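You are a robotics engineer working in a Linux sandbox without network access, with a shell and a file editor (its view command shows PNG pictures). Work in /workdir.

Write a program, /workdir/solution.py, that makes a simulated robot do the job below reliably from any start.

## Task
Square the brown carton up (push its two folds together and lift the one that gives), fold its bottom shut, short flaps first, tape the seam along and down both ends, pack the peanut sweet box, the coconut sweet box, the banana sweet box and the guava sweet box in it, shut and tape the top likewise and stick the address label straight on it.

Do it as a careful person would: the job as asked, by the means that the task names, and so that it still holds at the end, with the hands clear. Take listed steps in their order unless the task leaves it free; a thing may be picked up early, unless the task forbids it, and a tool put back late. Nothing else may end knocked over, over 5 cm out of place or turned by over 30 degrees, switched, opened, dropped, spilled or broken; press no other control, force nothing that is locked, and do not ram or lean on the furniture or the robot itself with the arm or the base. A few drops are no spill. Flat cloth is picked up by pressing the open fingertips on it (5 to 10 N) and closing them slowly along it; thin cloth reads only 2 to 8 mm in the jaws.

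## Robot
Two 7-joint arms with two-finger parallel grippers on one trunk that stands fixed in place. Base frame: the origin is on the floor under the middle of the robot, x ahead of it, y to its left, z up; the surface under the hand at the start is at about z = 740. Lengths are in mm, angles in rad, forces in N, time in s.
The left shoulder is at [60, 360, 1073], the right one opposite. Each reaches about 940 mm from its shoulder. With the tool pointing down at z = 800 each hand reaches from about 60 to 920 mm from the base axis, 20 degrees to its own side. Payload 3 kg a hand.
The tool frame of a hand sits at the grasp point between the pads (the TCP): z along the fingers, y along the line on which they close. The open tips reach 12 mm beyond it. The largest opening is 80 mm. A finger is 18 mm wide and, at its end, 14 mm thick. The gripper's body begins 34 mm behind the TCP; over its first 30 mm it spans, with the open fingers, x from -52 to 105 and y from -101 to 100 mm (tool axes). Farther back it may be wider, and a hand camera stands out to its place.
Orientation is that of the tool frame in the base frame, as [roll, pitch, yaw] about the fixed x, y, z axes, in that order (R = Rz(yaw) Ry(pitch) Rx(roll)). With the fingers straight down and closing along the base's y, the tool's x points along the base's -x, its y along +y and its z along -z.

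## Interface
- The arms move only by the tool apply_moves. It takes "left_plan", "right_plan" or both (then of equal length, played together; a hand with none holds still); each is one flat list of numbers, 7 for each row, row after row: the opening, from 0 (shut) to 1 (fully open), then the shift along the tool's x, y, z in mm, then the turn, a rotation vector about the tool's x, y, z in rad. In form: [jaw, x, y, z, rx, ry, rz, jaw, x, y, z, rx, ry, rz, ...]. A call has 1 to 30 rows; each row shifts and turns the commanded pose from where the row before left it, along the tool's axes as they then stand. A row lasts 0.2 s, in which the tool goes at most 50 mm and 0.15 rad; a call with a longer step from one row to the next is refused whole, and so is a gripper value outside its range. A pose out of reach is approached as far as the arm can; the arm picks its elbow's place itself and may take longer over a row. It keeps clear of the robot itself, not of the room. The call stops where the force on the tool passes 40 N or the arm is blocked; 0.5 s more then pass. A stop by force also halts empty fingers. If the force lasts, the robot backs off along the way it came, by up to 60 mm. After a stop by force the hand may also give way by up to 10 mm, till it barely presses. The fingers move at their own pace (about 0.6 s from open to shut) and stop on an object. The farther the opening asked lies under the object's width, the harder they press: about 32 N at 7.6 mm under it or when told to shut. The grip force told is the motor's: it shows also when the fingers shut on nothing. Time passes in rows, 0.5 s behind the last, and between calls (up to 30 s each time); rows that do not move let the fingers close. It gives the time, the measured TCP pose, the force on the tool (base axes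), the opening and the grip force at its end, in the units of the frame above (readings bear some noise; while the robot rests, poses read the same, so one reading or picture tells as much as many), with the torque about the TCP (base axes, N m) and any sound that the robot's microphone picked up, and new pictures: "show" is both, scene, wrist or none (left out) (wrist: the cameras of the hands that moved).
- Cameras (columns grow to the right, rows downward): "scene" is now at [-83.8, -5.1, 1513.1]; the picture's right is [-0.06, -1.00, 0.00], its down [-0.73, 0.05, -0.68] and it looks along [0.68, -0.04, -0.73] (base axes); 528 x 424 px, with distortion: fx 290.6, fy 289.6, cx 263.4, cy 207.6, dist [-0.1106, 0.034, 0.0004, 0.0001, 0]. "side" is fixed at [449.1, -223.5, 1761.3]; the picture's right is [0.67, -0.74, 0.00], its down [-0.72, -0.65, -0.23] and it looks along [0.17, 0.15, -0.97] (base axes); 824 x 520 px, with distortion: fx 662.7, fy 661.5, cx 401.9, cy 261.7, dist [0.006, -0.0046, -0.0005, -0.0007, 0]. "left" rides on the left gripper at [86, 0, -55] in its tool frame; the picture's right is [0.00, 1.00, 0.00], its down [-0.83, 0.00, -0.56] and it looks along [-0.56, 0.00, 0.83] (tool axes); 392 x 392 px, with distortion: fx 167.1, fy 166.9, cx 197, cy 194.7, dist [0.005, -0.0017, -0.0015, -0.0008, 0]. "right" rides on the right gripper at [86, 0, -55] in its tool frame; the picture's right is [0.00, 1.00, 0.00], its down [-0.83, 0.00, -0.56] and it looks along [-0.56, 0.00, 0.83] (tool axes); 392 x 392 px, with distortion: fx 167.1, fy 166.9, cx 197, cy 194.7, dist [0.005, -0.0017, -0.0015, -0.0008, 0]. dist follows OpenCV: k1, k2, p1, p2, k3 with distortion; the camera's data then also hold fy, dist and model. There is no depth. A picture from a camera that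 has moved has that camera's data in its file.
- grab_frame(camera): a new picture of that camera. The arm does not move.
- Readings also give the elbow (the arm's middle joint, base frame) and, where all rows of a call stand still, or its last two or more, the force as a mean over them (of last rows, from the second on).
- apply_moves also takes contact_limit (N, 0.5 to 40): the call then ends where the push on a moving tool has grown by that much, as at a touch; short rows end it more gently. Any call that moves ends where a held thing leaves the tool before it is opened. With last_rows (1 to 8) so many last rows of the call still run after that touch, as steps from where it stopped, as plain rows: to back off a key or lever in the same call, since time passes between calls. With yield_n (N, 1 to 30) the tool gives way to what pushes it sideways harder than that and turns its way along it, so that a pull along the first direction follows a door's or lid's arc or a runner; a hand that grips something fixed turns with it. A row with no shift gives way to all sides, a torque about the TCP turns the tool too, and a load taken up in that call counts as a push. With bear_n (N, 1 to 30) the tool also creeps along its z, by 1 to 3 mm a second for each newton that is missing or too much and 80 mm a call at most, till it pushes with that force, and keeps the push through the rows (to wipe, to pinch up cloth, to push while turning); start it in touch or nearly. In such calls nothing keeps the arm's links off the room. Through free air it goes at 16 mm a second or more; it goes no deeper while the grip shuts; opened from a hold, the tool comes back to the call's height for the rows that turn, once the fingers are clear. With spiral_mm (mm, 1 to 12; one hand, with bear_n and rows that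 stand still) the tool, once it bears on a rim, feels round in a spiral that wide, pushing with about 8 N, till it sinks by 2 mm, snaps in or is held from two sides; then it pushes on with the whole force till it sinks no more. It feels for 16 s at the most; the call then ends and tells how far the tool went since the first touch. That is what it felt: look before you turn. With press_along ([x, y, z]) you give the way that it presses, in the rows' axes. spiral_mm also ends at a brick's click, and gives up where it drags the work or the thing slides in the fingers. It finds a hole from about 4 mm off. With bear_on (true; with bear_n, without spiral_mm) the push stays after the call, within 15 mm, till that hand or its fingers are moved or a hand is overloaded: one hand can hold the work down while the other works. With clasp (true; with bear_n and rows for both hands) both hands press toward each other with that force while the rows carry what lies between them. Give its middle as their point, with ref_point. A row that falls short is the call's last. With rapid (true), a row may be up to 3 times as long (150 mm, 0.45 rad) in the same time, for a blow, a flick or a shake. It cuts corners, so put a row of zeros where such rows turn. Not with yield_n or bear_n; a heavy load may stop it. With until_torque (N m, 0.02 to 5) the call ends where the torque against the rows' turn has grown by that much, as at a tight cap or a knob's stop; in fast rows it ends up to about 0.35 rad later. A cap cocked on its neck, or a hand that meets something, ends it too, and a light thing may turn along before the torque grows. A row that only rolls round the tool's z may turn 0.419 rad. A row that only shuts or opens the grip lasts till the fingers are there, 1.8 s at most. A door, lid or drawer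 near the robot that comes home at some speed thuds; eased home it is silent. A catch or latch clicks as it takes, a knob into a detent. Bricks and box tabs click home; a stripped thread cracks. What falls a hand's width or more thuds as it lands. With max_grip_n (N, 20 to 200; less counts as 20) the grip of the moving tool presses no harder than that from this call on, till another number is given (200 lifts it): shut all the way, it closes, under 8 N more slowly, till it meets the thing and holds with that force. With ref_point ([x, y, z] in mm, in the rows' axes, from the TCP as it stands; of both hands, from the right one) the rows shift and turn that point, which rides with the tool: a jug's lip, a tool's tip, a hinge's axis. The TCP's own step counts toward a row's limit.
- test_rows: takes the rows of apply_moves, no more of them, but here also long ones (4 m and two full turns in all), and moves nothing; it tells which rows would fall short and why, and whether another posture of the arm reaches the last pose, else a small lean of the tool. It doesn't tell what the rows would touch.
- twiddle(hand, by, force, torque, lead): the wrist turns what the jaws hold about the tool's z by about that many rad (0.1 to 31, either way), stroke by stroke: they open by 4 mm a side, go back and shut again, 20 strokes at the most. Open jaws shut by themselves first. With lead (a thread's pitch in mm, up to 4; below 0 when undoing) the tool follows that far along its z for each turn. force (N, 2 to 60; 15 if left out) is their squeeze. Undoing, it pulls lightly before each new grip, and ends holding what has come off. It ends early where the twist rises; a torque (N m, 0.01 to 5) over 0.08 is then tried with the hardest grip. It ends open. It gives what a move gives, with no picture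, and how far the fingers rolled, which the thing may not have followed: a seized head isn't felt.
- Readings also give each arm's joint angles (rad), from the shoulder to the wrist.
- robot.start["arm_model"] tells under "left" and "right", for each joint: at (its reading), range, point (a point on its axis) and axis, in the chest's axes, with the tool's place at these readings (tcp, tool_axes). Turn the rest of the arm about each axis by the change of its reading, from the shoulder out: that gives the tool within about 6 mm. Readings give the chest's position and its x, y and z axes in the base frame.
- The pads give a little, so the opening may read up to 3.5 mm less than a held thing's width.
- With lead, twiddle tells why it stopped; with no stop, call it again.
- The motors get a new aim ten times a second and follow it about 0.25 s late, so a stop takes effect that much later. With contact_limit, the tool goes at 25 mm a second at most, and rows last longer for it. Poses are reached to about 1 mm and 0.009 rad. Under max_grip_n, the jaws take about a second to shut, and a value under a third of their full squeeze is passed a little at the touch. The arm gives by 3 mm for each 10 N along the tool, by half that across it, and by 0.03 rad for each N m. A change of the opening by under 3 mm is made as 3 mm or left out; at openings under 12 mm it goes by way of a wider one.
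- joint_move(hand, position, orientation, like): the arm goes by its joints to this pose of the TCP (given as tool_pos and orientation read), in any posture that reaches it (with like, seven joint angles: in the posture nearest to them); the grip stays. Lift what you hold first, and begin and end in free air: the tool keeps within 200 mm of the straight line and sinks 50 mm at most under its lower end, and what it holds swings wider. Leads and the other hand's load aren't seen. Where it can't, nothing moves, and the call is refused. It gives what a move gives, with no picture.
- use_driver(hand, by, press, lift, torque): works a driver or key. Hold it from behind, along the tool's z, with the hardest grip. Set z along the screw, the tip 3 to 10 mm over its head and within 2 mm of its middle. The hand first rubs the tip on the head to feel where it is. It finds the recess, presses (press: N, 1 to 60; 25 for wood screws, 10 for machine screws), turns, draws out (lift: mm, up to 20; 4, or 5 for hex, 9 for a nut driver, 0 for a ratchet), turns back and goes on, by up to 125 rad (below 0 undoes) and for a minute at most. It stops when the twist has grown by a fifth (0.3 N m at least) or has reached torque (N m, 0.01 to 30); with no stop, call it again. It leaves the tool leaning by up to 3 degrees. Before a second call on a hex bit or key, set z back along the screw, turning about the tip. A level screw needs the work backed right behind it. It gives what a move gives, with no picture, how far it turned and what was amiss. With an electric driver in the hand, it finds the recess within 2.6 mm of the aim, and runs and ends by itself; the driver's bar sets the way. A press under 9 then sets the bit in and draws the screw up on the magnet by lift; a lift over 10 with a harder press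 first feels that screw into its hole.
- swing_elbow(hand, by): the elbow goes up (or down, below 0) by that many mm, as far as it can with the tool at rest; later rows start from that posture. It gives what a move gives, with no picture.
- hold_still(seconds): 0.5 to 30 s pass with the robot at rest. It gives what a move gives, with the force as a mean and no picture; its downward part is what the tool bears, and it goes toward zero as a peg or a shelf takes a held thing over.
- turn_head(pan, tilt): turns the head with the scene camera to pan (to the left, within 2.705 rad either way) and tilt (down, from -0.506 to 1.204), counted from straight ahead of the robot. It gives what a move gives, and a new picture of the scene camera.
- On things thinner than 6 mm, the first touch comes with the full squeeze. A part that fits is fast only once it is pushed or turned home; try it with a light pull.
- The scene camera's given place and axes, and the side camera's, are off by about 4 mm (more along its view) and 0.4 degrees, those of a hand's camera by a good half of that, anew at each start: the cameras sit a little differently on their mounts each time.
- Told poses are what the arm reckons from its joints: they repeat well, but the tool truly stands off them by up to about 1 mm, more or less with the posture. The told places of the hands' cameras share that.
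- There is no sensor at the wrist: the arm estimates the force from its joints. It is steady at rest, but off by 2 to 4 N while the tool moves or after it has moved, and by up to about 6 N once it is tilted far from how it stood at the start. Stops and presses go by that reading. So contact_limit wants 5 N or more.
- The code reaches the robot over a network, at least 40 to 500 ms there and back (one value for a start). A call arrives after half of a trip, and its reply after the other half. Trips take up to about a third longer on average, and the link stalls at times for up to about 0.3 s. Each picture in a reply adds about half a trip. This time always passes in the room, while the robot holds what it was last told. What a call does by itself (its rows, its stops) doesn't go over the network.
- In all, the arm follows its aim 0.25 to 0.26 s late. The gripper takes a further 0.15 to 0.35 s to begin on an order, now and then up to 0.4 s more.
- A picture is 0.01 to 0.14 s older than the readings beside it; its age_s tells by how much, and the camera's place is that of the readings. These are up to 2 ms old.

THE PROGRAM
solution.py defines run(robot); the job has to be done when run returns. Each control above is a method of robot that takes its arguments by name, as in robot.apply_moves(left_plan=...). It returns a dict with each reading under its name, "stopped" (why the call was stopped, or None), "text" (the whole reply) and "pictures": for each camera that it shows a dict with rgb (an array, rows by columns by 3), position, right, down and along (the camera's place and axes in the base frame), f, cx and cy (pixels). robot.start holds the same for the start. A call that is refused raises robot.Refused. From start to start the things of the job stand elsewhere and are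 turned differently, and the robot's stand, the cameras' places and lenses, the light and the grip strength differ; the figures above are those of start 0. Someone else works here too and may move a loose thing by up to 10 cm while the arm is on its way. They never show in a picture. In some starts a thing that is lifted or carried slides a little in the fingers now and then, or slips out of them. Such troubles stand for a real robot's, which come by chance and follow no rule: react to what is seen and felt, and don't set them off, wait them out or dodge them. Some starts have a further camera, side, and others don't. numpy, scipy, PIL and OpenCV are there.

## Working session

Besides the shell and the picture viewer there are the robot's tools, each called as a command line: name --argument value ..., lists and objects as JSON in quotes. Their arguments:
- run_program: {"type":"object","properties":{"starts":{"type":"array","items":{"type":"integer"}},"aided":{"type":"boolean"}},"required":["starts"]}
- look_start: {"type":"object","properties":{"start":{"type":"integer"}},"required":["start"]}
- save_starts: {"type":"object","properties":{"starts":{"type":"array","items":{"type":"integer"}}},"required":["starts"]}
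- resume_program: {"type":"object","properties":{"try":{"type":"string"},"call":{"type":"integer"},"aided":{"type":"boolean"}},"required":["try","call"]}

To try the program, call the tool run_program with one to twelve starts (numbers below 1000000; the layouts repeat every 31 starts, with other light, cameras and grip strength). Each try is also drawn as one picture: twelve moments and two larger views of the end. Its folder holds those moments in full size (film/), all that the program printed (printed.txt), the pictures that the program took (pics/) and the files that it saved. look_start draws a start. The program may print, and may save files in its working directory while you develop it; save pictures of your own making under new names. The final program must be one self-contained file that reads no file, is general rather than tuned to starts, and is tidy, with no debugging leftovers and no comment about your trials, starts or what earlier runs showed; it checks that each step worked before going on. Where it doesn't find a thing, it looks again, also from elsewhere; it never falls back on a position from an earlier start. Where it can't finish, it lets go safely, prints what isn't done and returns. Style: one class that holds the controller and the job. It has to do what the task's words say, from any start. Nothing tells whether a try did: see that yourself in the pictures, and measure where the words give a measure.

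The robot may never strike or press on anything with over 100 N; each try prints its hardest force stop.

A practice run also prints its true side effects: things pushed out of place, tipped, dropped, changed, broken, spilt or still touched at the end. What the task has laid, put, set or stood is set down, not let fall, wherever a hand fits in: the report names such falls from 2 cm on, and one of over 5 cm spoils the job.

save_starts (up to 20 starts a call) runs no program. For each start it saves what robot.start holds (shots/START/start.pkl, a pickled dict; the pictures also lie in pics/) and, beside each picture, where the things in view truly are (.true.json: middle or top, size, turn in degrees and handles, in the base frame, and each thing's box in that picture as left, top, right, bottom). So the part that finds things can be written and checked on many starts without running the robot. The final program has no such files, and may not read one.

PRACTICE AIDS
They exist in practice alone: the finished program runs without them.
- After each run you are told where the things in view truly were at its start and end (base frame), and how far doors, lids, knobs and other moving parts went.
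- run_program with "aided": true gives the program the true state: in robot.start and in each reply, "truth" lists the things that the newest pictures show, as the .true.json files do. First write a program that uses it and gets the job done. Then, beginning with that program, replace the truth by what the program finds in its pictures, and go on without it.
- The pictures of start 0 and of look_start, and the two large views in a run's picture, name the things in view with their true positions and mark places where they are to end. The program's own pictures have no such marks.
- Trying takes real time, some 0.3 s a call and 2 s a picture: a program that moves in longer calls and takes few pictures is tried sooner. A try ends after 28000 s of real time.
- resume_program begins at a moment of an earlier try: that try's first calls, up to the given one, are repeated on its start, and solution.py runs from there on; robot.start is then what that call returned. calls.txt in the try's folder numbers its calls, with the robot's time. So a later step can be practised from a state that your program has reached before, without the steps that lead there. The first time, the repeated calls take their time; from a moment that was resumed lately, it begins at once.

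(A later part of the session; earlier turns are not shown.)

View /workdir/v/lay0.png

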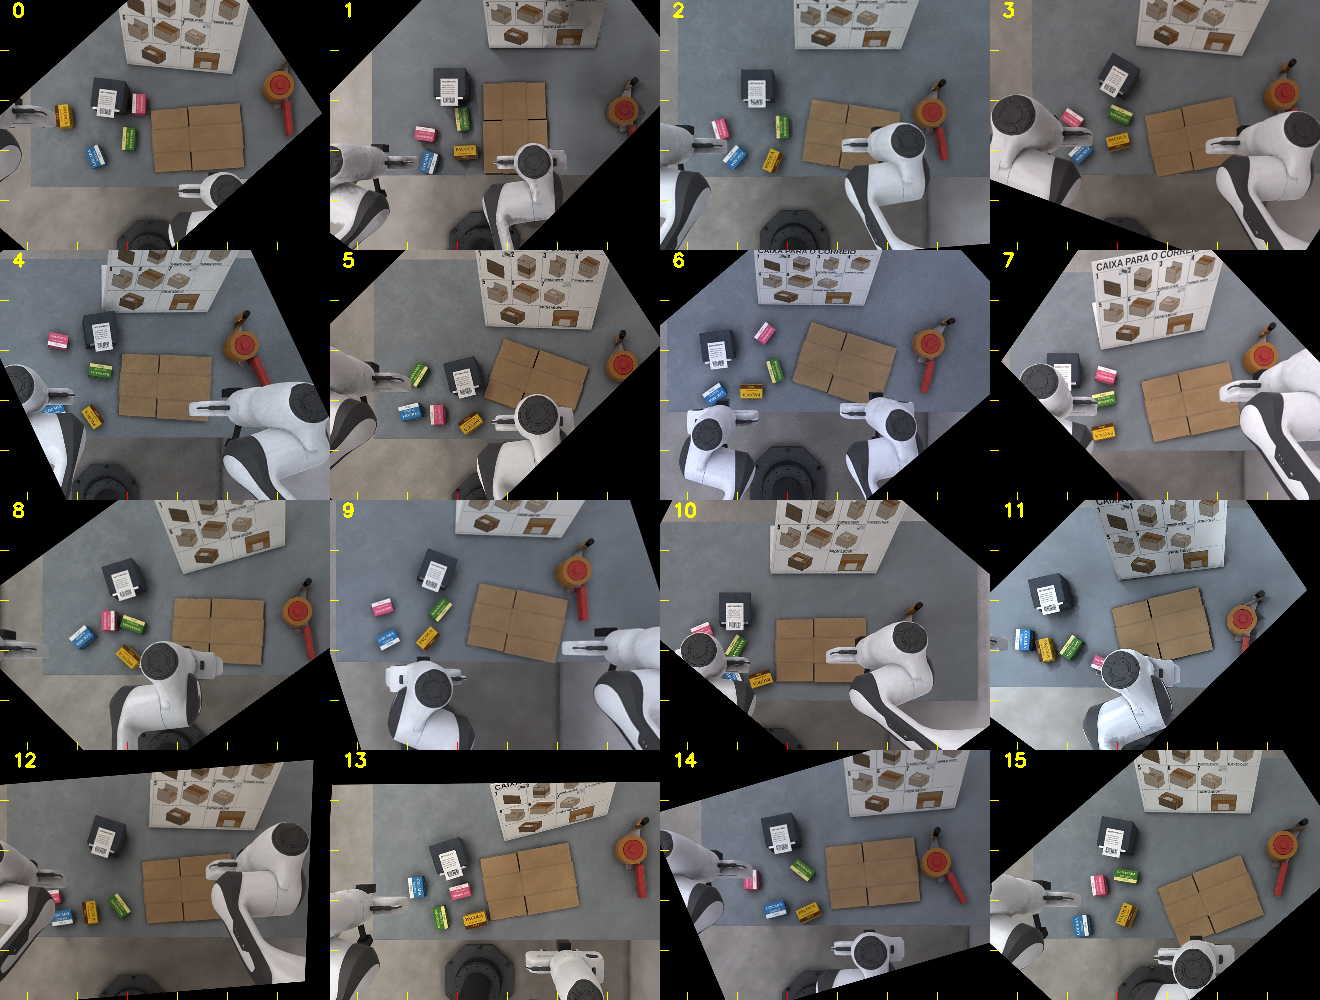

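View /workdir/v/lay1.png

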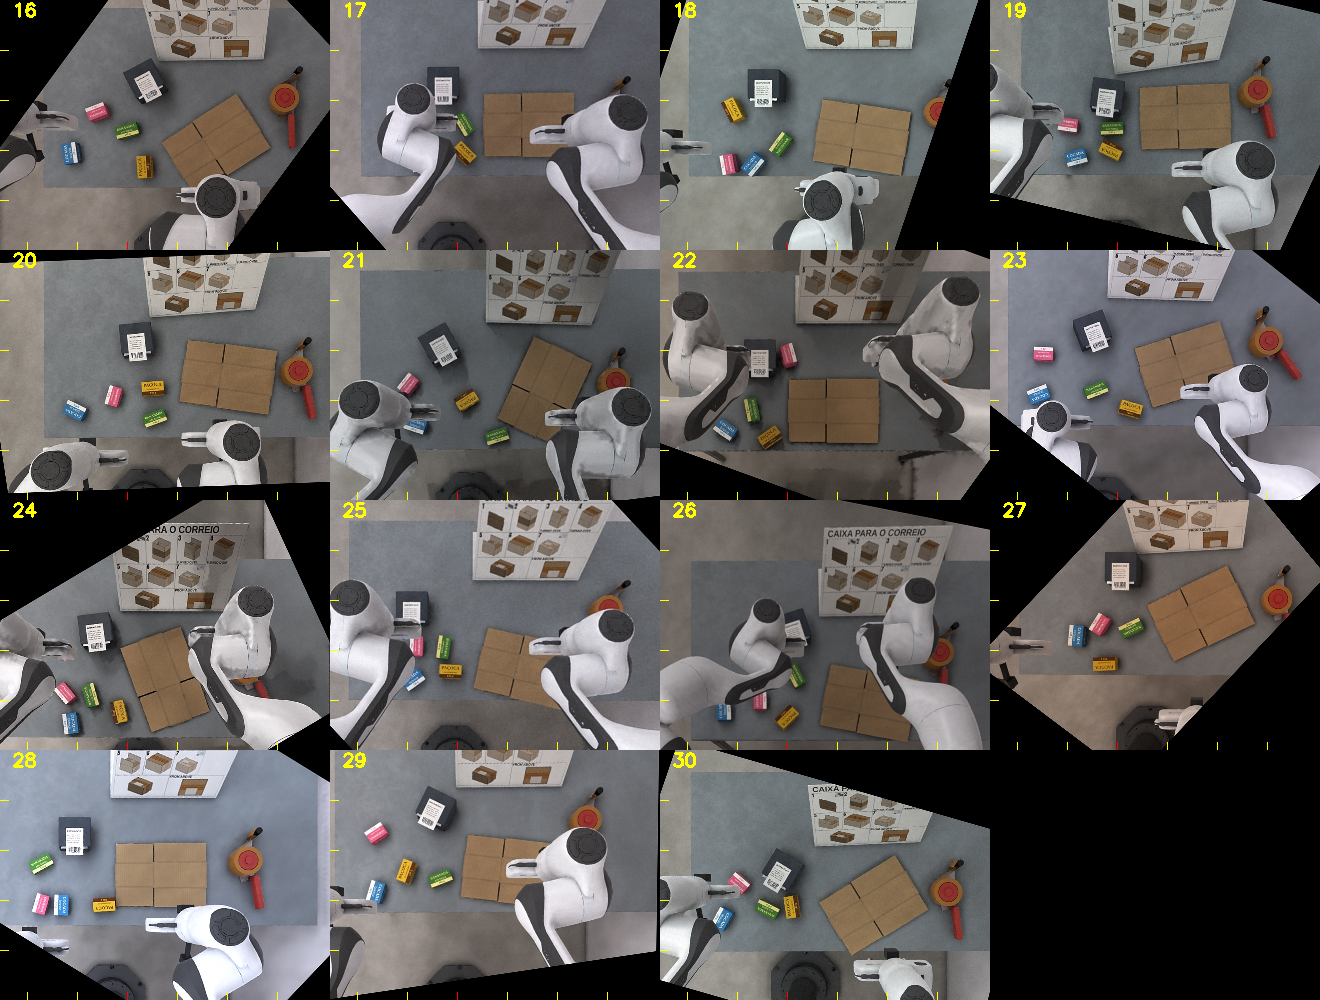

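```bash
cd /workdir && for e in e18 e20 e21 e22 e28 e31 e32 e35; do echo "#### $e"; cat exp/$e.py; done; cat exp/f1.py exp/f2.py exp/f3.py
```

```text
#### e18

def run(robot):
    s=Base(robot); q=dict(quiet=True)
    C=pose([556,-105,740],Rz(D(-90.4)))
    P=lambda *a:(C@V(*a,1))[:3]
    def L(x,pitch=0,z=1):
        R=tdir(-90.4,pitch); return pose(P(x,0,z+max(0,18*np.sin(D(pitch))))-R@V(-9,0,12),R)
    A=V(-9,-40,12); B=V(-9,40,12)
    def hook(x,z,tilt=15,pt=A):
        R=Rv(-D(tilt)*C[:3,0])@tdir(89.6-45,0); y=20 if pt is A else 20-56
        return pose(P(x,y,z)-R@pt,R)
    print(handpts(hook(255,4))[:,2].min(),np.linalg.inv(C)@hook(255,4)@V(*B,1))
    s.go(left=[(L(-115,0,100),.75),L(-115,0,20)],right=[hook(267,100),hook(267,25)],**q)
    s.go(left=L(-115),right=hook(267,4),step=8,**q)
    s.go(left=L(-91,0,.5),right=hook(241,4),step=3)
    sh=lambda t:np.interp(t,[25,65],[0,127])
    b=lambda t:np.interp(t,[10,25,40],[28,4,1])/2
    def arc(t): return hook(105+150*np.cos(D(t))+3.5*np.sin(D(t))-b(t)+sh(t),max(4,150*np.sin(D(t))-5))
    def left(t):
        p=np.interp(t,[35,65],[0,22]); T=L(-105,p); pts=(handpts(T)-C[:3,3])@C[:3,:3]; pts=pts[pts[:,2]<150]; a=D(t)
        pen=((pts[:,0]+105)*np.sin(a)-(pts[:,2]-3.5)*np.cos(a)+3.5).max()/np.sin(a)
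        return L(-105-(max(0,pen) if t>45 else 0)+b(t)+sh(t),p)
    s.go(right=[arc(5),arc(10)],step=2,**q); fit_truth(s,tag='10')
    s.go(left=[left(t) for t in(15,20,25)],right=[arc(t) for t in(15,20,25)],step=4,**q)
    ths=np.arange(30,86,5)
    s.go(left=[left(t) for t in ths],right=[arc(t) for t in ths],step=10,**q); fit_truth(s,tag='85')
    x=(np.linalg.inv(C)@s.cmd['right']@V(*B,1))[0]
    s.go(right=[hook(x,154,6,B),hook(x,154,-4,B)],step=3,turn=.05,**q); fit_truth(s,tag='pressed')
    s.go(left=[shift(s.cmd['left'],0,15,0),shift(s.cmd['left'],0,60,60),shift(s.cmd['left'],0,160,150)],**q)
    x0=x-150*np.cos(D(85))
    top=lambda t,lead=0,dz=-3:hook(x0+150*np.cos(D(t))-lead,7+150*np.sin(D(t))+dz,-4,B)
    for tm,hold in((128,0),(128,0),(128,8),(128,25),(140,0)):
        s.go(right=[top(t,np.interp(t,[90,105],[0,4]),np.interp(t,[100,tm],[-3,-1])) for t in np.linspace(90,tm,8)],step=16,**q)
        if hold: s.take(robot.hold_still(seconds=hold))
        fit_truth(s,tag=tm)
        s.go(right=[top(t,0,0) for t in np.linspace(tm,88,8)]+[top(88,0,20)],step=16,**q); K,th=fit_truth(s,tag='rest')
        if th>86 or th<70: break
        c=(np.linalg.inv(C)@K)[0,3]-75*np.cos(D(th)); x0=c+50
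        s.go(right=[top(th,0,10),top(th,0,-2)],step=5,**q)
    s.go(right=top(th,0,60),**q)
#### e20

def run(robot):
    s=Base(robot); q=dict(quiet=True)
    C=pose([556,-105,740],Rz(D(-90.4)))
    P=lambda *a:(C@V(*a,1))[:3]
    def L(x,pitch=0,z=1):
        R=tdir(-90.4,pitch); return pose(P(x,0,z+max(0,18*np.sin(D(pitch))))-R@V(-9,0,12),R)
    A=V(-9,-40,12); B=V(-9,40,12)
    def hook(x,z,tilt=15,pt=A):
        R=Rv(-D(tilt)*C[:3,0])@tdir(89.6-45,0); y=20 if pt is A else 20-56
        return pose(P(x,y,z)-R@pt,R)
    sh=lambda t:np.interp(t,[25,65],[0,127])
    b=lambda t:np.interp(t,[10,25,40],[28,2,0])/2
    def arc(t): return hook(105+150*np.cos(D(t))+3.5*np.sin(D(t))-b(t)+sh(t),max(4,150*np.sin(D(t))-5))
    def left(t):
        p=np.interp(t,[35,65],[0,22]); T=L(-105,p); pts=(handpts(T)-C[:3,3])@C[:3,:3]; pts=pts[pts[:,2]<150]; a=D(t)
        pen=((pts[:,0]+105)*np.sin(a)-(pts[:,2]-3.5)*np.cos(a)+3.5).max()/np.sin(a)
        return L(-105-(max(0,pen) if t>45 else 0)+b(t)+sh(t),p,np.interp(t,[15,25],[1,3]))
    s.go(left=[left(t) for t in(15,20,25)],right=[arc(t) for t in(15,20,25)],step=4,**q)
    ths=np.arange(30,86,5)
    s.go(left=[left(t) for t in ths],right=[arc(t) for t in ths],step=10,**q); fit_truth(s,tag='85')
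    x=(np.linalg.inv(C)@s.cmd['right']@V(*B,1))[0]
    s.go(right=[hook(x,154,6,B),hook(x,154,-4,B)],step=3,turn=.05,**q); fit_truth(s,tag='pressed')
    s.go(left=[shift(s.cmd['left'],0,15,0),shift(s.cmd['left'],0,60,60),shift(s.cmd['left'],0,160,150)],**q)
    x0=x-150*np.cos(D(85))
    top=lambda t,lead=0,dz=-3:hook(x0+150*np.cos(D(t))-lead,7+150*np.sin(D(t))+dz,-4,B)
    for tm,hold in((128,0),(128,0),(128,8),(128,25),(140,0)):
        s.go(right=[top(t,np.interp(t,[90,105],[0,4]),np.interp(t,[100,tm],[-3,-1])) for t in np.linspace(90,tm,8)],step=16,**q)
        if hold: s.take(robot.hold_still(seconds=hold))
        fit_truth(s,tag=tm)
        s.go(right=[top(t,0,0) for t in np.linspace(tm,88,8)]+[top(88,0,20)],step=16,**q); K,th=fit_truth(s,tag='rest')
        if th>86 or th<70: break
        c=(np.linalg.inv(C)@K)[0,3]-75*np.cos(D(th)); x0=c+50
        s.go(right=[top(th,0,10),top(th,0,-2)],step=5,**q)
    s.go(right=top(th,0,60),**q)
#### e21

def run(robot):
    s=Base(robot); q=dict(quiet=True)
    C=pose([556,-105,740],Rz(D(-90.4)))
    P=lambda *a:(C@V(*a,1))[:3]
    def L(x,pitch=0,z=1):
        R=tdir(-90.4,pitch); return pose(P(x,0,z+max(0,18*np.sin(D(pitch))))-R@V(-9,0,12),R)
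    A=V(-9,-40,12); B=V(-9,40,12)
    def hook(x,z,tilt=15,pt=A):
        R=Rv(-D(tilt)*C[:3,0])@tdir(89.6-45,0); y=20 if pt is A else 20-56
        return pose(P(x,y,z)-R@pt,R)
    sh=lambda t:np.interp(t,[25,65],[0,127])
    b=lambda t:np.interp(t,[10,25,40],[28,2,0])/2
    def arc(t): return hook(105+150*np.cos(D(t))+3.5*np.sin(D(t))-b(t)+sh(t),max(4,150*np.sin(D(t))-5))
    def left(t):
        p=np.interp(t,[35,65],[0,22]); T=L(-105,p); pts=(handpts(T)-C[:3,3])@C[:3,:3]; pts=pts[pts[:,2]<150]; a=D(t)
        pen=((pts[:,0]+105)*np.sin(a)-(pts[:,2]-3.5)*np.cos(a)+3.5).max()/np.sin(a)
        return L(-105-(max(0,pen) if t>45 else 0)+b(t)+sh(t),p,np.interp(t,[15,25],[1,3]))
    s.go(left=[left(t) for t in(90,95)],right=[arc(t) for t in(90,95)],step=10,**q); fit_truth(s,tag='95')
    x=(np.linalg.inv(C)@s.cmd['right']@V(*B,1))[0]
    s.go(right=[hook(x,151.5,8,B)],step=3,turn=.05,**q); fit_truth(s,tag='pressed')
    s.go(left=[shift(s.cmd['left'],0,15,0),shift(s.cmd['left'],0,60,60),shift(s.cmd['left'],0,160,150)],**q)
    s.go(right=hook(x,152,-4,B),turn=.07,**q); fit_truth(s,tag='alone')
    x0=x-150*np.cos(D(92))
    top=lambda t,lead=0,dz=-3:hook(x0+150*np.cos(D(t))-lead,7+150*np.sin(D(t))+dz,-4,B)
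    for tm,hold in((128,0),(128,0),(128,8),(128,25),(140,0)):
        s.go(right=[top(t,np.interp(t,[90,105],[0,4]),np.interp(t,[100,tm],[-5,-1])) for t in np.linspace(92,tm,8)],step=16,**q)
        if hold: s.take(robot.hold_still(seconds=hold))
        fit_truth(s,tag=tm)
        s.go(right=[top(t,0,0) for t in np.linspace(tm,88,8)]+[top(88,0,20)],step=16,**q); K,th=fit_truth(s,tag='rest')
        if th>86 or th<70: break
        c=(np.linalg.inv(C)@K)[0,3]-75*np.cos(D(th)); x0=c+50
        s.go(right=[top(th,0,10),top(th,0,-4)],step=5,**q)
    s.go(right=top(th,0,60),**q)
#### e22

def run(robot):
    s=Base(robot); q=dict(quiet=True)
    C=pose([556,-105,740],Rz(D(-90.4)))
    P=lambda *a:(C@V(*a,1))[:3]
    def L(x,pitch=0,z=1):
        R=tdir(-90.4,pitch); return pose(P(x,0,z+max(0,18*np.sin(D(pitch))))-R@V(-9,0,12),R)
    A=V(-9,-40,12); B=V(-9,40,12)
    def hook(x,z,tilt=15,pt=A):
        R=Rv(-D(tilt)*C[:3,0])@tdir(89.6-45,0); y=20 if pt is A else 20-56
        return pose(P(x,y,z)-R@pt,R)
    sh=lambda t:np.interp(t,[25,65],[0,127])
    b=lambda t:np.interp(t,[10,25,40],[28,2,0])/2
    def arc(t): return hook(105+150*np.cos(D(t))+3.5*np.sin(D(t))-b(t)+sh(t),max(4,150*np.sin(D(t))-5))
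    def left(t):
        p=np.interp(t,[35,65],[0,22]); T=L(-105,p); pts=(handpts(T)-C[:3,3])@C[:3,:3]; pts=pts[pts[:,2]<150]; a=D(t)
        pen=((pts[:,0]+105)*np.sin(a)-(pts[:,2]-3.5)*np.cos(a)+3.5).max()/np.sin(a)
        return L(-105-(max(0,pen) if t>45 else 0)+b(t)+sh(t),p,np.interp(t,[15,25],[1,3]))
    x=(np.linalg.inv(C)@s.cmd['right']@V(*B,1))[0]; x0=x-150*np.cos(D(128))+4
    top=lambda t,lead=0,dz=-3:hook(x0+150*np.cos(D(t))-lead,7+150*np.sin(D(t))+dz,-4,B)
    s.take(robot.hold_still(seconds=20)); fit_truth(s,tag='held')
    s.go(right=[top(t,0,0) for t in np.linspace(128,88,8)]+[top(88,0,40)],step=16,**q); K,th=fit_truth(s,tag='rest')
    s.take(robot.hold_still(seconds=10)); fit_truth(s,tag='later')
#### e28

def run(robot):
    s=Base(robot); q=dict(quiet=True); sg={'left':1,'right':-1}
    C=pose([556,-105,740],Rz(D(-90.4)))
    P=lambda *a:(C@V(*a,1))[:3]
    A=V(-9,-40,12); B=V(-9,40,12)
    def hook(x,z,tilt=15,pt=A):
        R=Rv(-D(tilt)*C[:3,0])@tdir(89.6-45,0); y=20 if pt is A else 20-56
        return pose(P(x,y,z)-R@pt,R)
    K,th=fit_truth(s,tag='start')
    x0=(np.linalg.inv(C)@K)[0,3]-75*np.cos(D(th))+40
    top=lambda t,lead=0,dz=-3:hook(x0+150*np.cos(D(t))-lead,7+150*np.sin(D(t))+dz,-4,B)
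    s.go(right=[top(th,0,10),top(th,0,-2)],step=5,**q); fit_truth(s,tag='press')
    s.go(right=[top(92,2,-3)],step=5,**q); fit_truth(s,tag='92')
    s.go(right=[top(t,np.interp(t,[90,105],[2,4]),np.interp(t,[100,132],[-4,-1])) for t in np.linspace(95,132,8)],step=16,**q); fit_truth(s,tag='132')
    s.take(robot.hold_still(seconds=20)); fit_truth(s,tag='held')
    s.go(right=[top(t,0,0) for t in np.linspace(132,88,8)]+[top(88,0,40)],step=16,**q); K,th=fit_truth(s,tag='rest')
    s.go(left=(pose([480,150,1020],tdir(-30,0)),.25),right=(pose([480,-400,1020],tdir(30,0)),.25),**q)
    K,th=fit_truth(s,tag='start'); c=K[:3,3]; ex=K[:3,0]; ez=K[:3,2]
    u=D(20); U=np.sin(u)*ez-np.cos(u)*V(0,0,1); m=c+V(0,0,10)+ex*10/np.tan(D(th))
    G=lambda h,d:palm(m-sg[h]*ex*d,sg[h]*ex,U,40,-1)
    s.go(**{h:[shift(G(h,140),0,0,110),G(h,135),G(h,118)] for h in H},**q)
    for d in(109,107.5):
        s.go(**{h:G(h,d) for h in H},step=1.5,**q); fit_truth(s,tag=d)
    for v in(V(10,0,0),V(-10,0,0),V(0,0,10)):
        s.go(**{h:shift(s.cmd[h],v) for h in H},step=2,**q); fit_truth(s,tag=v)
#### e31

def run(robot):
    s=Base(robot); q=dict(quiet=True)
    K,th=fit_truth(s,tag='start'); c=K[:3,3]; ex=K[:3,0]; ez=K[:3,2]; up=V(0,0,1)
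    pitch,psi=D(22),D(-25)
    f=np.cos(pitch)*ez-np.sin(pitch)*up; e=-ex
    G=pose(c-51*ez+76.5*up-66*f,aim(np.cos(psi)*f+np.sin(psi)*e,np.sin(psi)*f-np.cos(psi)*e))
    s.go(left=pose([480,250,1020],tdir(-30,0)),right=(shift(G,-28*ez+V(0,0,45)),1))
    s.go(right=[shift(G,-28*ez),G],step=20)
    s.grip(right=0); fit_truth(s,tag='pinched')
    lift=lambda t:np.interp(t,[0,15,45,70,90],[0,45,75,75,68])
    path=lambda t:shift(about(G,c,e*D(t)),0,0,lift(t))
    s.go(right=[path(t) for t in(5,10,15,30,45)],step=15,turn=.07); fit_truth(s,tag=45)
    s.go(right=[path(t) for t in(60,75,84)],step=15,turn=.07); K,th=fit_truth(s,tag=84)
#### e32

def run(robot):
    s=Base(robot); q=dict(quiet=True); up=V(0,0,1); sg={'left':1,'right':-1}
    K,th=fit_truth(s,tag='start')
    if abs(K[2,2])<.9: K=pose([539,-227,905],aim([-.21,-.01,-.98],[0,-1,0]))
    K1=pose([560,-200,740+127+8],aim(-up,[0,-1,0]))
    s.go(right=K1@np.linalg.inv(K)@s.cmd['right'],step=10,turn=.06,**q); fit_truth(s,tag='upright')
    s.go(right=shift(s.cmd['right'],0,0,-8),step=3,**q); fit_truth(s,tag='down')
    s.grip(right=.5,**q); s.go(right=s.cmd['right']@pose([0,0,-60],np.eye(3)),**q); K,th=fit_truth(s,cams=('side','scene'),tag='free')
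    if abs(K[2,2])<.9: K=shift(K1,0,0,-8)
    c=K[:3,3]; el=-K[:3,0]
    def T(h,phi,back=0):
        P,n=flap(c+sg[h]*106.75*el+47*up+V(-12,0,0),-sg[h]*el,phi,np.interp(phi,[0,55,80],[62,55,35]))
        return touch(Rv([-sg[h]*D(35),0,0])@DOWN,P+back*n,n)
    s.go(**{h:[(shift(T(h,0,40),0,0,60),0),T(h,0,20),T(h,0,5)] for h in H})
    for phis in((0,5,10),(15,20,30),(40,50,60),(70,80,90)):
        s.go(**{h:[T(h,p) for p in phis] for h in H},step=4,**q); fit_truth(s,cams=('side','scene'),tag=phis[-1])
    s.go(**{h:[T(h,p) for p in(80,70,60,50)]+[shift(T(h,50),0,0,60)] for h in H},step=10,**q); fit_truth(s,cams=('side','scene'),tag='free')
#### e35

def run(robot):
    s=Base(robot); q=dict(quiet=True); up=V(0,0,1); sg={'left':1,'right':-1}
    K,th=fit_truth(s,tag='start'); c=K[:3,3]; el=-K[:3,0]; ew=np.cross(el,up)
    G=pose(c+76.75*ew+(51+64)*up,aim(-up,-el))
    s.go(**{h:shift(s.cmd[h],0,sg[h]*40,110) for h in H},**q)
    s.go(left=pose([480,200,1050],tdir(-30,0)),right=[(shift(G,0,-120,90),.4),shift(G,0,0,60),G],**q)
    s.grip(right=0,**q)
    s.go(right=[shift(about(G,c,[0,0,-D(t)]),0,0,7) for t in(0,30,60,91)],turn=.1,**q)
    s.go(right=shift(s.cmd['right'],0,0,-7),step=3,**q); s.grip(right=.4,**q); s.go(right=shift(s.cmd['right'],0,0,50),**q)
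    K,th=fit_truth(s,tag='turned'); c=K[:3,3]; ew=V(0,1,0)
    if abs(K[0,0])>.9: ew=np.cross(up,K[:3,0])*np.sign(K[0,0])
    def T(h,phi,back=0,dx=0,lean=42):
        P,n=flap(c+sg[h]*76.75*ew+51*up+V(dx,0,0),-sg[h]*ew,phi,np.interp(phi,[0,45,80],[66,55,40]))
        return touch(Rv([-sg[h]*D(lean),0,0])@DOWN,P+back*n,n)
    L=pose(c+42*ew+(48+12-3)*up,aim(-up,ew))
    s.go(left=[(shift(L,0,100,130),1),shift(L,0,0,120),shift(L,0,0,40)],right=[(shift(T('right',0,40),0,0,60),0),T('right',0,20),T('right',0,5)])
    s.go(left=L,step=8); fit_truth(s,cams=('side','scene'),tag='held')
    for phis in((0,5,10),(15,20,30),(40,50,60),(70,80,88)):
        o=s.go(right=[T('right',p) for p in phis],step=4,contact_limit=20,**q); fit_truth(s,cams=('side','scene'),tag=phis[-1])
        if o['stopped']: return
    s.go(right=shift(s.cmd['right'],0,0,-4),step=2)
    s.go(left=[shift(L,0,0,120),(shift(T('left',0,40),0,0,80),0),T('left',0,20),T('left',0,5)]); fit_truth(s,cams=('side','scene'),tag='left out')
    for phis in((0,5,10),(15,20,30),(40,50,60),(70,80,88)):
        o=s.go(left=[T('left',p) for p in phis],step=4,contact_limit=20,**q); fit_truth(s,cams=('side','scene'),tag=phis[-1])
        if o['stopped']: return
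    s.take(robot.hold_still(seconds=10))
    s.go(**{h:[T(h,p) for p in(80,70,60,50,40,30)]+[shift(T(h,30),0,sg[h]*50,80)] for h in H},step=10,**q); fit_truth(s,cams=('side','scene'),tag='free')

def run(robot):
    s = boot(robot)
    s.play(['pack', 'fold_top_short_flaps', ('longs', lambda s: s.fold_long_flaps(-45)), 'tape'])

def run(robot):
    s = boot(robot)
    def z():
        K = s.true_carton(('side',))[0]; return (round(s.reading['t'] - t0, 1), np.round(K[:3, 3] - s.centre).tolist()) if K is not None else None
    for lean, cam, jaw, press, kw in ((35, 1, .7, 6, {}), (35, 1, .7, 2, dict(clasp=True, bear_n=12)), (12, 1, .7, 6, {}), (0, 1, .7, 6, {})):
        s.find_carton(); across = np.cross(UP, s.along)
        def palm(h, away, up=0, x=0):
            n = -SIDE[h] * across; R = aim(cos(lean) * n - sin(lean) * UP, -cam * UP)
            return pose(s.centre + x * X + (up + 35) * UP - n * (78.5 + away) - R @ vec(-9 * cam, 0, 12), R)
        try:
            s.move(**{h: [(palm(h, 50, 100), jaw), palm(h, 10)] for h in HANDS})
            s.move(**{h: palm(h, -press) for h in HANDS}, step=3); t0 = s.reading['t']
            r = []
            if not kw:
                s.move(**{h: palm(h, -press, 0, 12) for h in HANDS}, step=4); r.append(z())
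                s.move(**{h: palm(h, -press, 0, 0) for h in HANDS}, step=4); r.append(z())
            s.move(**{h: palm(h, -press, 10) for h in HANDS}, step=10, **kw); r.append(z())
            for w in (2,): s.wait(w); r.append(z())
            print('>>', lean, cam, press, kw, r, s.force('left'), s.force('right'))
            s.move(**{h: [palm(h, -press), palm(h, 10)] for h in HANDS}, step=6); s.move(**{h: palm(h, 50, 100) for h in HANDS})
        except Trouble as e: print(str(e)[-200:])

def pack(s, name, end, tilt, pitch, base, off):
    L, W, Hh = SWEETS[name]; B = s.find_sweet(name)
    want = 0 if end > 0 else -180
    yaw = heading(B[:3, 0]); yaw = -70 + wrap(yaw + 70, 180)
    G = pose(B[:3, 3] + spin(UP, yaw) @ vec(off, 0, Hh / 2 + 1), tool(yaw, -tilt))
    s.move(left=[(shift(G, 200 * UP), .95), shift(G, 30 * UP)]); s.move(left=G, step=10)
    print(name, 'gap', s.grip('left', 0, max_grip_n=20))
    s.move(left=shift(G, (1000 - G[2, 3]) * UP))
    rel = np.linalg.inv(G) @ B
    R = tool(heading(s.along) + want, pitch)
    corners = place(pose(vec(0, 0, 0), R) @ rel, vec(*[(x, 0, z) for x in (-L / 2, L / 2) for z in (-Hh / 2, Hh / 2)]))
    low = corners[np.lexsort((end * corners @ s.along, np.round(corners[:, 2], 2)))[0]]
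    p = s.centre + end * s.along * 12 - low; p[2] = max(812, base - low[2]); print('   TCP', p - s.centre * [1, 1, 0], 'gap below', p[2] + low[2] - base)
    T = pose(p, R)
    s.move(left=[pose(vec(*(p[:2] + [0, 200]), 1000), tool(-90 if end < 0 else -30, 0)), shift(T, (1000 - p[2]) * UP), shift(T, 70 * UP)])
    s.move(left=T, step=8); s.note('down'); s.sweets()
    s.grip('left', (W + 14) / 80); s.sweets()
    s.move(left=shift(T, 70 * UP), step=15); s.move(left=[shift(T, 180 * UP), pose(vec(*(p[:2] + [0, 250]), 1000), tool(-90 if end < 0 else -30, 0))]); s.note('out'); s.sweets()
def run(robot):
    s = boot(robot)
    s.play([('park', lambda s: s.park(*HANDS)), ('p1', lambda s: pack(s, 'peanut', 1, 18, 10, 747, 18)), ('p2', lambda s: pack(s, 'coconut', -1, 0, 0, 747, -6))])
```

```bash
cd /workdir && cat > lay.py <<'E'
import json,glob,numpy as np
def truth(s):
    T={}
    for f in glob.glob(f'shots/{s}/pics/*.true.json'):
        j=json.load(open(f))
        for t in (j['things'] if isinstance(j,dict) else j): T[t['name']]=t
    return T
if __name__=='__main__':
    T=truth(22)
    for n,t in T.items(): print(n,{k:v for k,v in t.items() if k not in('name','box')})
    for s in range(31):
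        T=truth(s); o=[]
        for k,n in (('C','brown carton'),('G','red tape gun'),('L','address label'),('P','leaflet'),('pe','peanut sweet box'),('co','coconut sweet box'),('ba','banana sweet box'),('gu','guava sweet box')):
            t=T.get(n); o.append(f"{k}({t['centre'][0]:.0f},{t['centre'][1]:.0f},{t.get('yaw',0):.0f})" if t else k+'?')
        print(s,' '.join(o))
E
python3 lay.py
```

```text
brown carton {'centre': [556.0, -105.0, 742.0], 'size': [210.0, 101.0, 4.0], 'yaw': -90.0, 'tilt': 0, 'foot_top_z': [740.0, 743.0]}
peanut sweet box {'centre': [448.0, 73.0, 759.0], 'size': [85.0, 52.0, 38.0], 'yaw': -55.0, 'tilt': 0, 'foot_top_z': [740.0, 778.0]}
brown carton inside {'top': [512.0, -105.0, 818.0], 'size': [198.0, 138.0], 'yaw': -90.0}
coconut sweet box {'centre': [478.0, 246.0, 757.0], 'size': [80.0, 55.0, 34.0], 'yaw': -126.0, 'tilt': 0, 'foot_top_z': [740.0, 774.0]}
banana sweet box {'centre': [556.0, 143.0, 755.0], 'size': [88.0, 48.0, 30.0], 'yaw': -169.0, 'tilt': 0, 'foot_top_z': [740.0, 770.0]}
guava sweet box {'centre': [770.0, 1.0, 758.0], 'size': [75.0, 50.0, 36.0], 'yaw': 15.0, 'tilt': 0, 'foot_top_z': [740.0, 776.0]}
address label {'centre': [713.0, 110.0, 815.0], 'size': [64.0, 100.0, 0.0], 'yaw': -90.0, 'tilt': 0, 'foot_top_z': [814.0, 816.0]}
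brown carton back top flap {'centre': [644.0, -256.0, 751.0], 'handles': [[674.0, -256.0, 751.0]], 'moves': 'turns', 'axis': [0.01, 1.0, 0.0], 'pivot': [606.0, -256.0, 751.0], 'now': 0.0, 'shut_open': [90.0, 0.0]}
brown carton back wall {'centre': [555.0, -255.0, 751.0], 'moves': 'turns', 'axis': [-1.0, 0.01, 0.0], 'pivot': [554.0, -360.0, 749.0], 'now': 178.0, 'shut_open': [90.0, 0.0]}
label feeder {'centre': [746.0, 110.0, 777.0], 'size': [120.0, 118.0, 75.0], 'yaw': -90.0, 'tilt': 0, 'foot_top_z': [740.0, 815.0]}
brown carton back bottom flap {'centre': [466.0, -255.0, 751.0], 'handles': [[436.0, -288.0, 751.0]], 'moves': 'turns', 'axis': [-0.01, -1.0, 0.0], 'pivot': [505.0, -255.0, 751.0], 'now': 0.0, 'shut_open': [90.0, 0.0]}
brown carton front top flap {'centre': [645.0, -106.0, 742.0], 'handles': [[675.0, -106.0, 742.0]], 'moves': 'turns', 'axis': [-0.01, -1.0, 0.0], 'pivot': [607.0, -106.0, 742.0], 'now': 0.0, 'shut_open': [90.0, 0.0]}
brown carton left top flap {'centre': [641.0, -76.0, 748.0], 'handles': [[671.0, -76.0, 748.0]], 'moves': 'turns', 'axis': [0.01, 1.0, -0.03], 'pivot': [603.0, -76.0, 748.0], 'now': 0.0, 'shut_open': [90.0, 0.0]}
brown carton left wall {'centre': [556.0, -75.0, 748.0], 'moves': 'turns', 'axis': [-1.0, 0.01, 0.0], 'pivot': [556.0, -150.0, 749.0], 'now': 2.0, 'shut_open': [90.0, 0.0]}
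brown carton front bottom flap {'centre': [467.0, -105.0, 742.0], 'handles': [[438.0, -71.0, 742.0]], 'moves': 'turns', 'axis': [0.01, 1.0, 0.0], 'pivot': [506.0, -105.0, 742.0], 'now': 0.0, 'shut_open': [90.0, 0.0]}
red tape gun {'centre': [614.0, -566.0, 769.0], 'size': [307.0, 125.0, 58.0], 'yaw': 10.0, 'tilt': 0, 'foot_top_z': [740.0, 798.0], 'handles': [[525.0, -599.0, 769.0]]}
0 C(637,-204,-86) G? L(759,62,-97) P? pe(723,244,-174) co(566,120,22) ba(637,-10,176) gu(772,-51,178)
1 C? G? L(813,10,-90) P? pe(590,-40,-87) co(552,102,-16) ba(721,-27,-173) gu(662,116,82)
2 C(669,-178,-99) G(714,-566,10) L(813,110,-90) P? pe(563,56,-23) co(578,203,140) ba(695,19,-178) gu(686,258,-164)
3 C(628,-229,-79) G(768,-648,15) L(839,12,-121) P? pe(624,-1,-76) co(586,144,135) ba(730,-8,66) gu(714,176,56)
4 C(657,-71,-94) G? L(830,110,-82) P? pe(536,143,34) co(554,292,-70) ba(714,113,81) gu(832,276,-102)
5 C? G? L(656,-42,-76) P? pe(513,-55,126) co(555,179,104) ba(702,153,-32) gu(544,74,-177)
6 C? G? L(778,274,-83) P? pe(636,150,90) co(626,294,125) ba(717,56,-163) gu(863,96,143)
7 C(575,-213,-78) G? L(671,215,-90) P? pe(474,63,102) co(479,277,117) ba(601,61,102) gu(695,53,74)
8 C(678,-287,-92) G? L(831,-18,-72) P? pe(570,-19,47) co(646,164,131) ba(696,-33,70) gu(710,59,0)
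9 C(722,-158,-102) G(864,-450,5) L(871,105,-110) P? pe(641,124,-42) co(639,281,-62) ba(756,76,-40) gu(764,301,107)
10 C(600,-55,-90) G? L(713,210,-90) P? pe(486,112,107) co(496,220,22) ba(610,207,148) gu(670,340,112)
11 C(666,-113,-76) G? L(775,230,-77) P? pe(595,267,-167) co(634,351,177) ba(606,167,145) gu(540,44,-111)
12 C(635,-167,-85) G? L(800,91,-107) P? pe(545,148,-172) co(524,258,-81) ba(571,35,36) gu(604,304,97)
13 C(668,-212,-80) G? L(748,11,-72) P? pe(534,-74,-76) co(662,155,-173) ba(542,63,11) gu(646,-16,105)
14 C(696,-270,-84) G? L(819,0,-79) P? pe(549,-95,-65) co(561,35,-75) ba(715,-70,-129) gu(676,130,1)
15 C(570,-301,-69) G? L(808,-8,-100) P? pe(542,-43,-22) co(500,133,7) ba(695,-42,-99) gu(657,65,-172)
16 C(580,-289,-57) G? L(825,-103,-62) P? pe(530,-75,4) co(583,214,8) ba(673,-6,-75) gu(744,109,111)
17 C(700,-205,-90) G? L(813,60,-90) P? pe(586,-20,-135) co(555,154,-177) ba(702,-22,-149) gu(708,204,-72)
18 C(668,-228,-99) G? L(813,60,-90) P? pe(759,198,-154) co(548,120,-39) ba(626,13,144) gu(549,215,-170)
19 C(726,-192,-88) G? L(762,45,-97) P? pe(595,27,65) co(565,163,-75) ba(680,24,-88) gu(692,195,-98)
20 C? G? L(788,-42,-85) P? pe(642,-98,-86) co(558,207,64) ba(528,-105,-70) gu(612,55,163)
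21 C(563,-313,-25) G? L(770,45,-61) P? pe(594,-37,121) co(498,162,-109) ba(452,-155,-73) gu(656,189,141)
22 C(556,-105,-90) G(614,-566,10) L(713,110,-90) P? pe(448,73,-55) co(478,246,-126) ba(556,143,-169) gu(770,1,15)
23 C(719,-199,-73) G? L(832,93,-69) P? pe(564,-46,-106) co(621,314,111) ba(640,90,-68) gu(780,295,87)
24 C? G(485,-483,24) L(624,111,-83) P? pe(352,32,-167) co(306,219,-173) ba(416,143,15) gu(424,241,-140)
25 C(546,-188,-103) G? L(715,177,-90) P? pe(512,31,-92) co(480,176,-54) ba(606,58,172) gu(610,164,178)
26 C(409,-249,-101) G? L(634,-29,-72) P? pe(334,4,135) co(362,251,3) ba(500,-29,-153) gu(402,109,1)
27 C(710,-268,-64) G? L(869,-38,-90) P? pe(545,35,92) co(653,146,175) ba(684,-66,116) gu(698,55,149)
28 C(700,-55,-90) G? L(813,210,-90) P? pe(581,97,94) co(579,263,178) ba(742,343,-61) gu(583,342,164)
29 C(722,-128,-97) G? L(911,96,-116) P? pe(707,198,-20) co(628,317,163) ba(682,67,-69) gu(856,315,123)
30 C? G(603,-632,7) L(696,29,-122) P? pe(582,-19,9) co(535,253,151) ba(570,78,63) gu(674,186,50)
```

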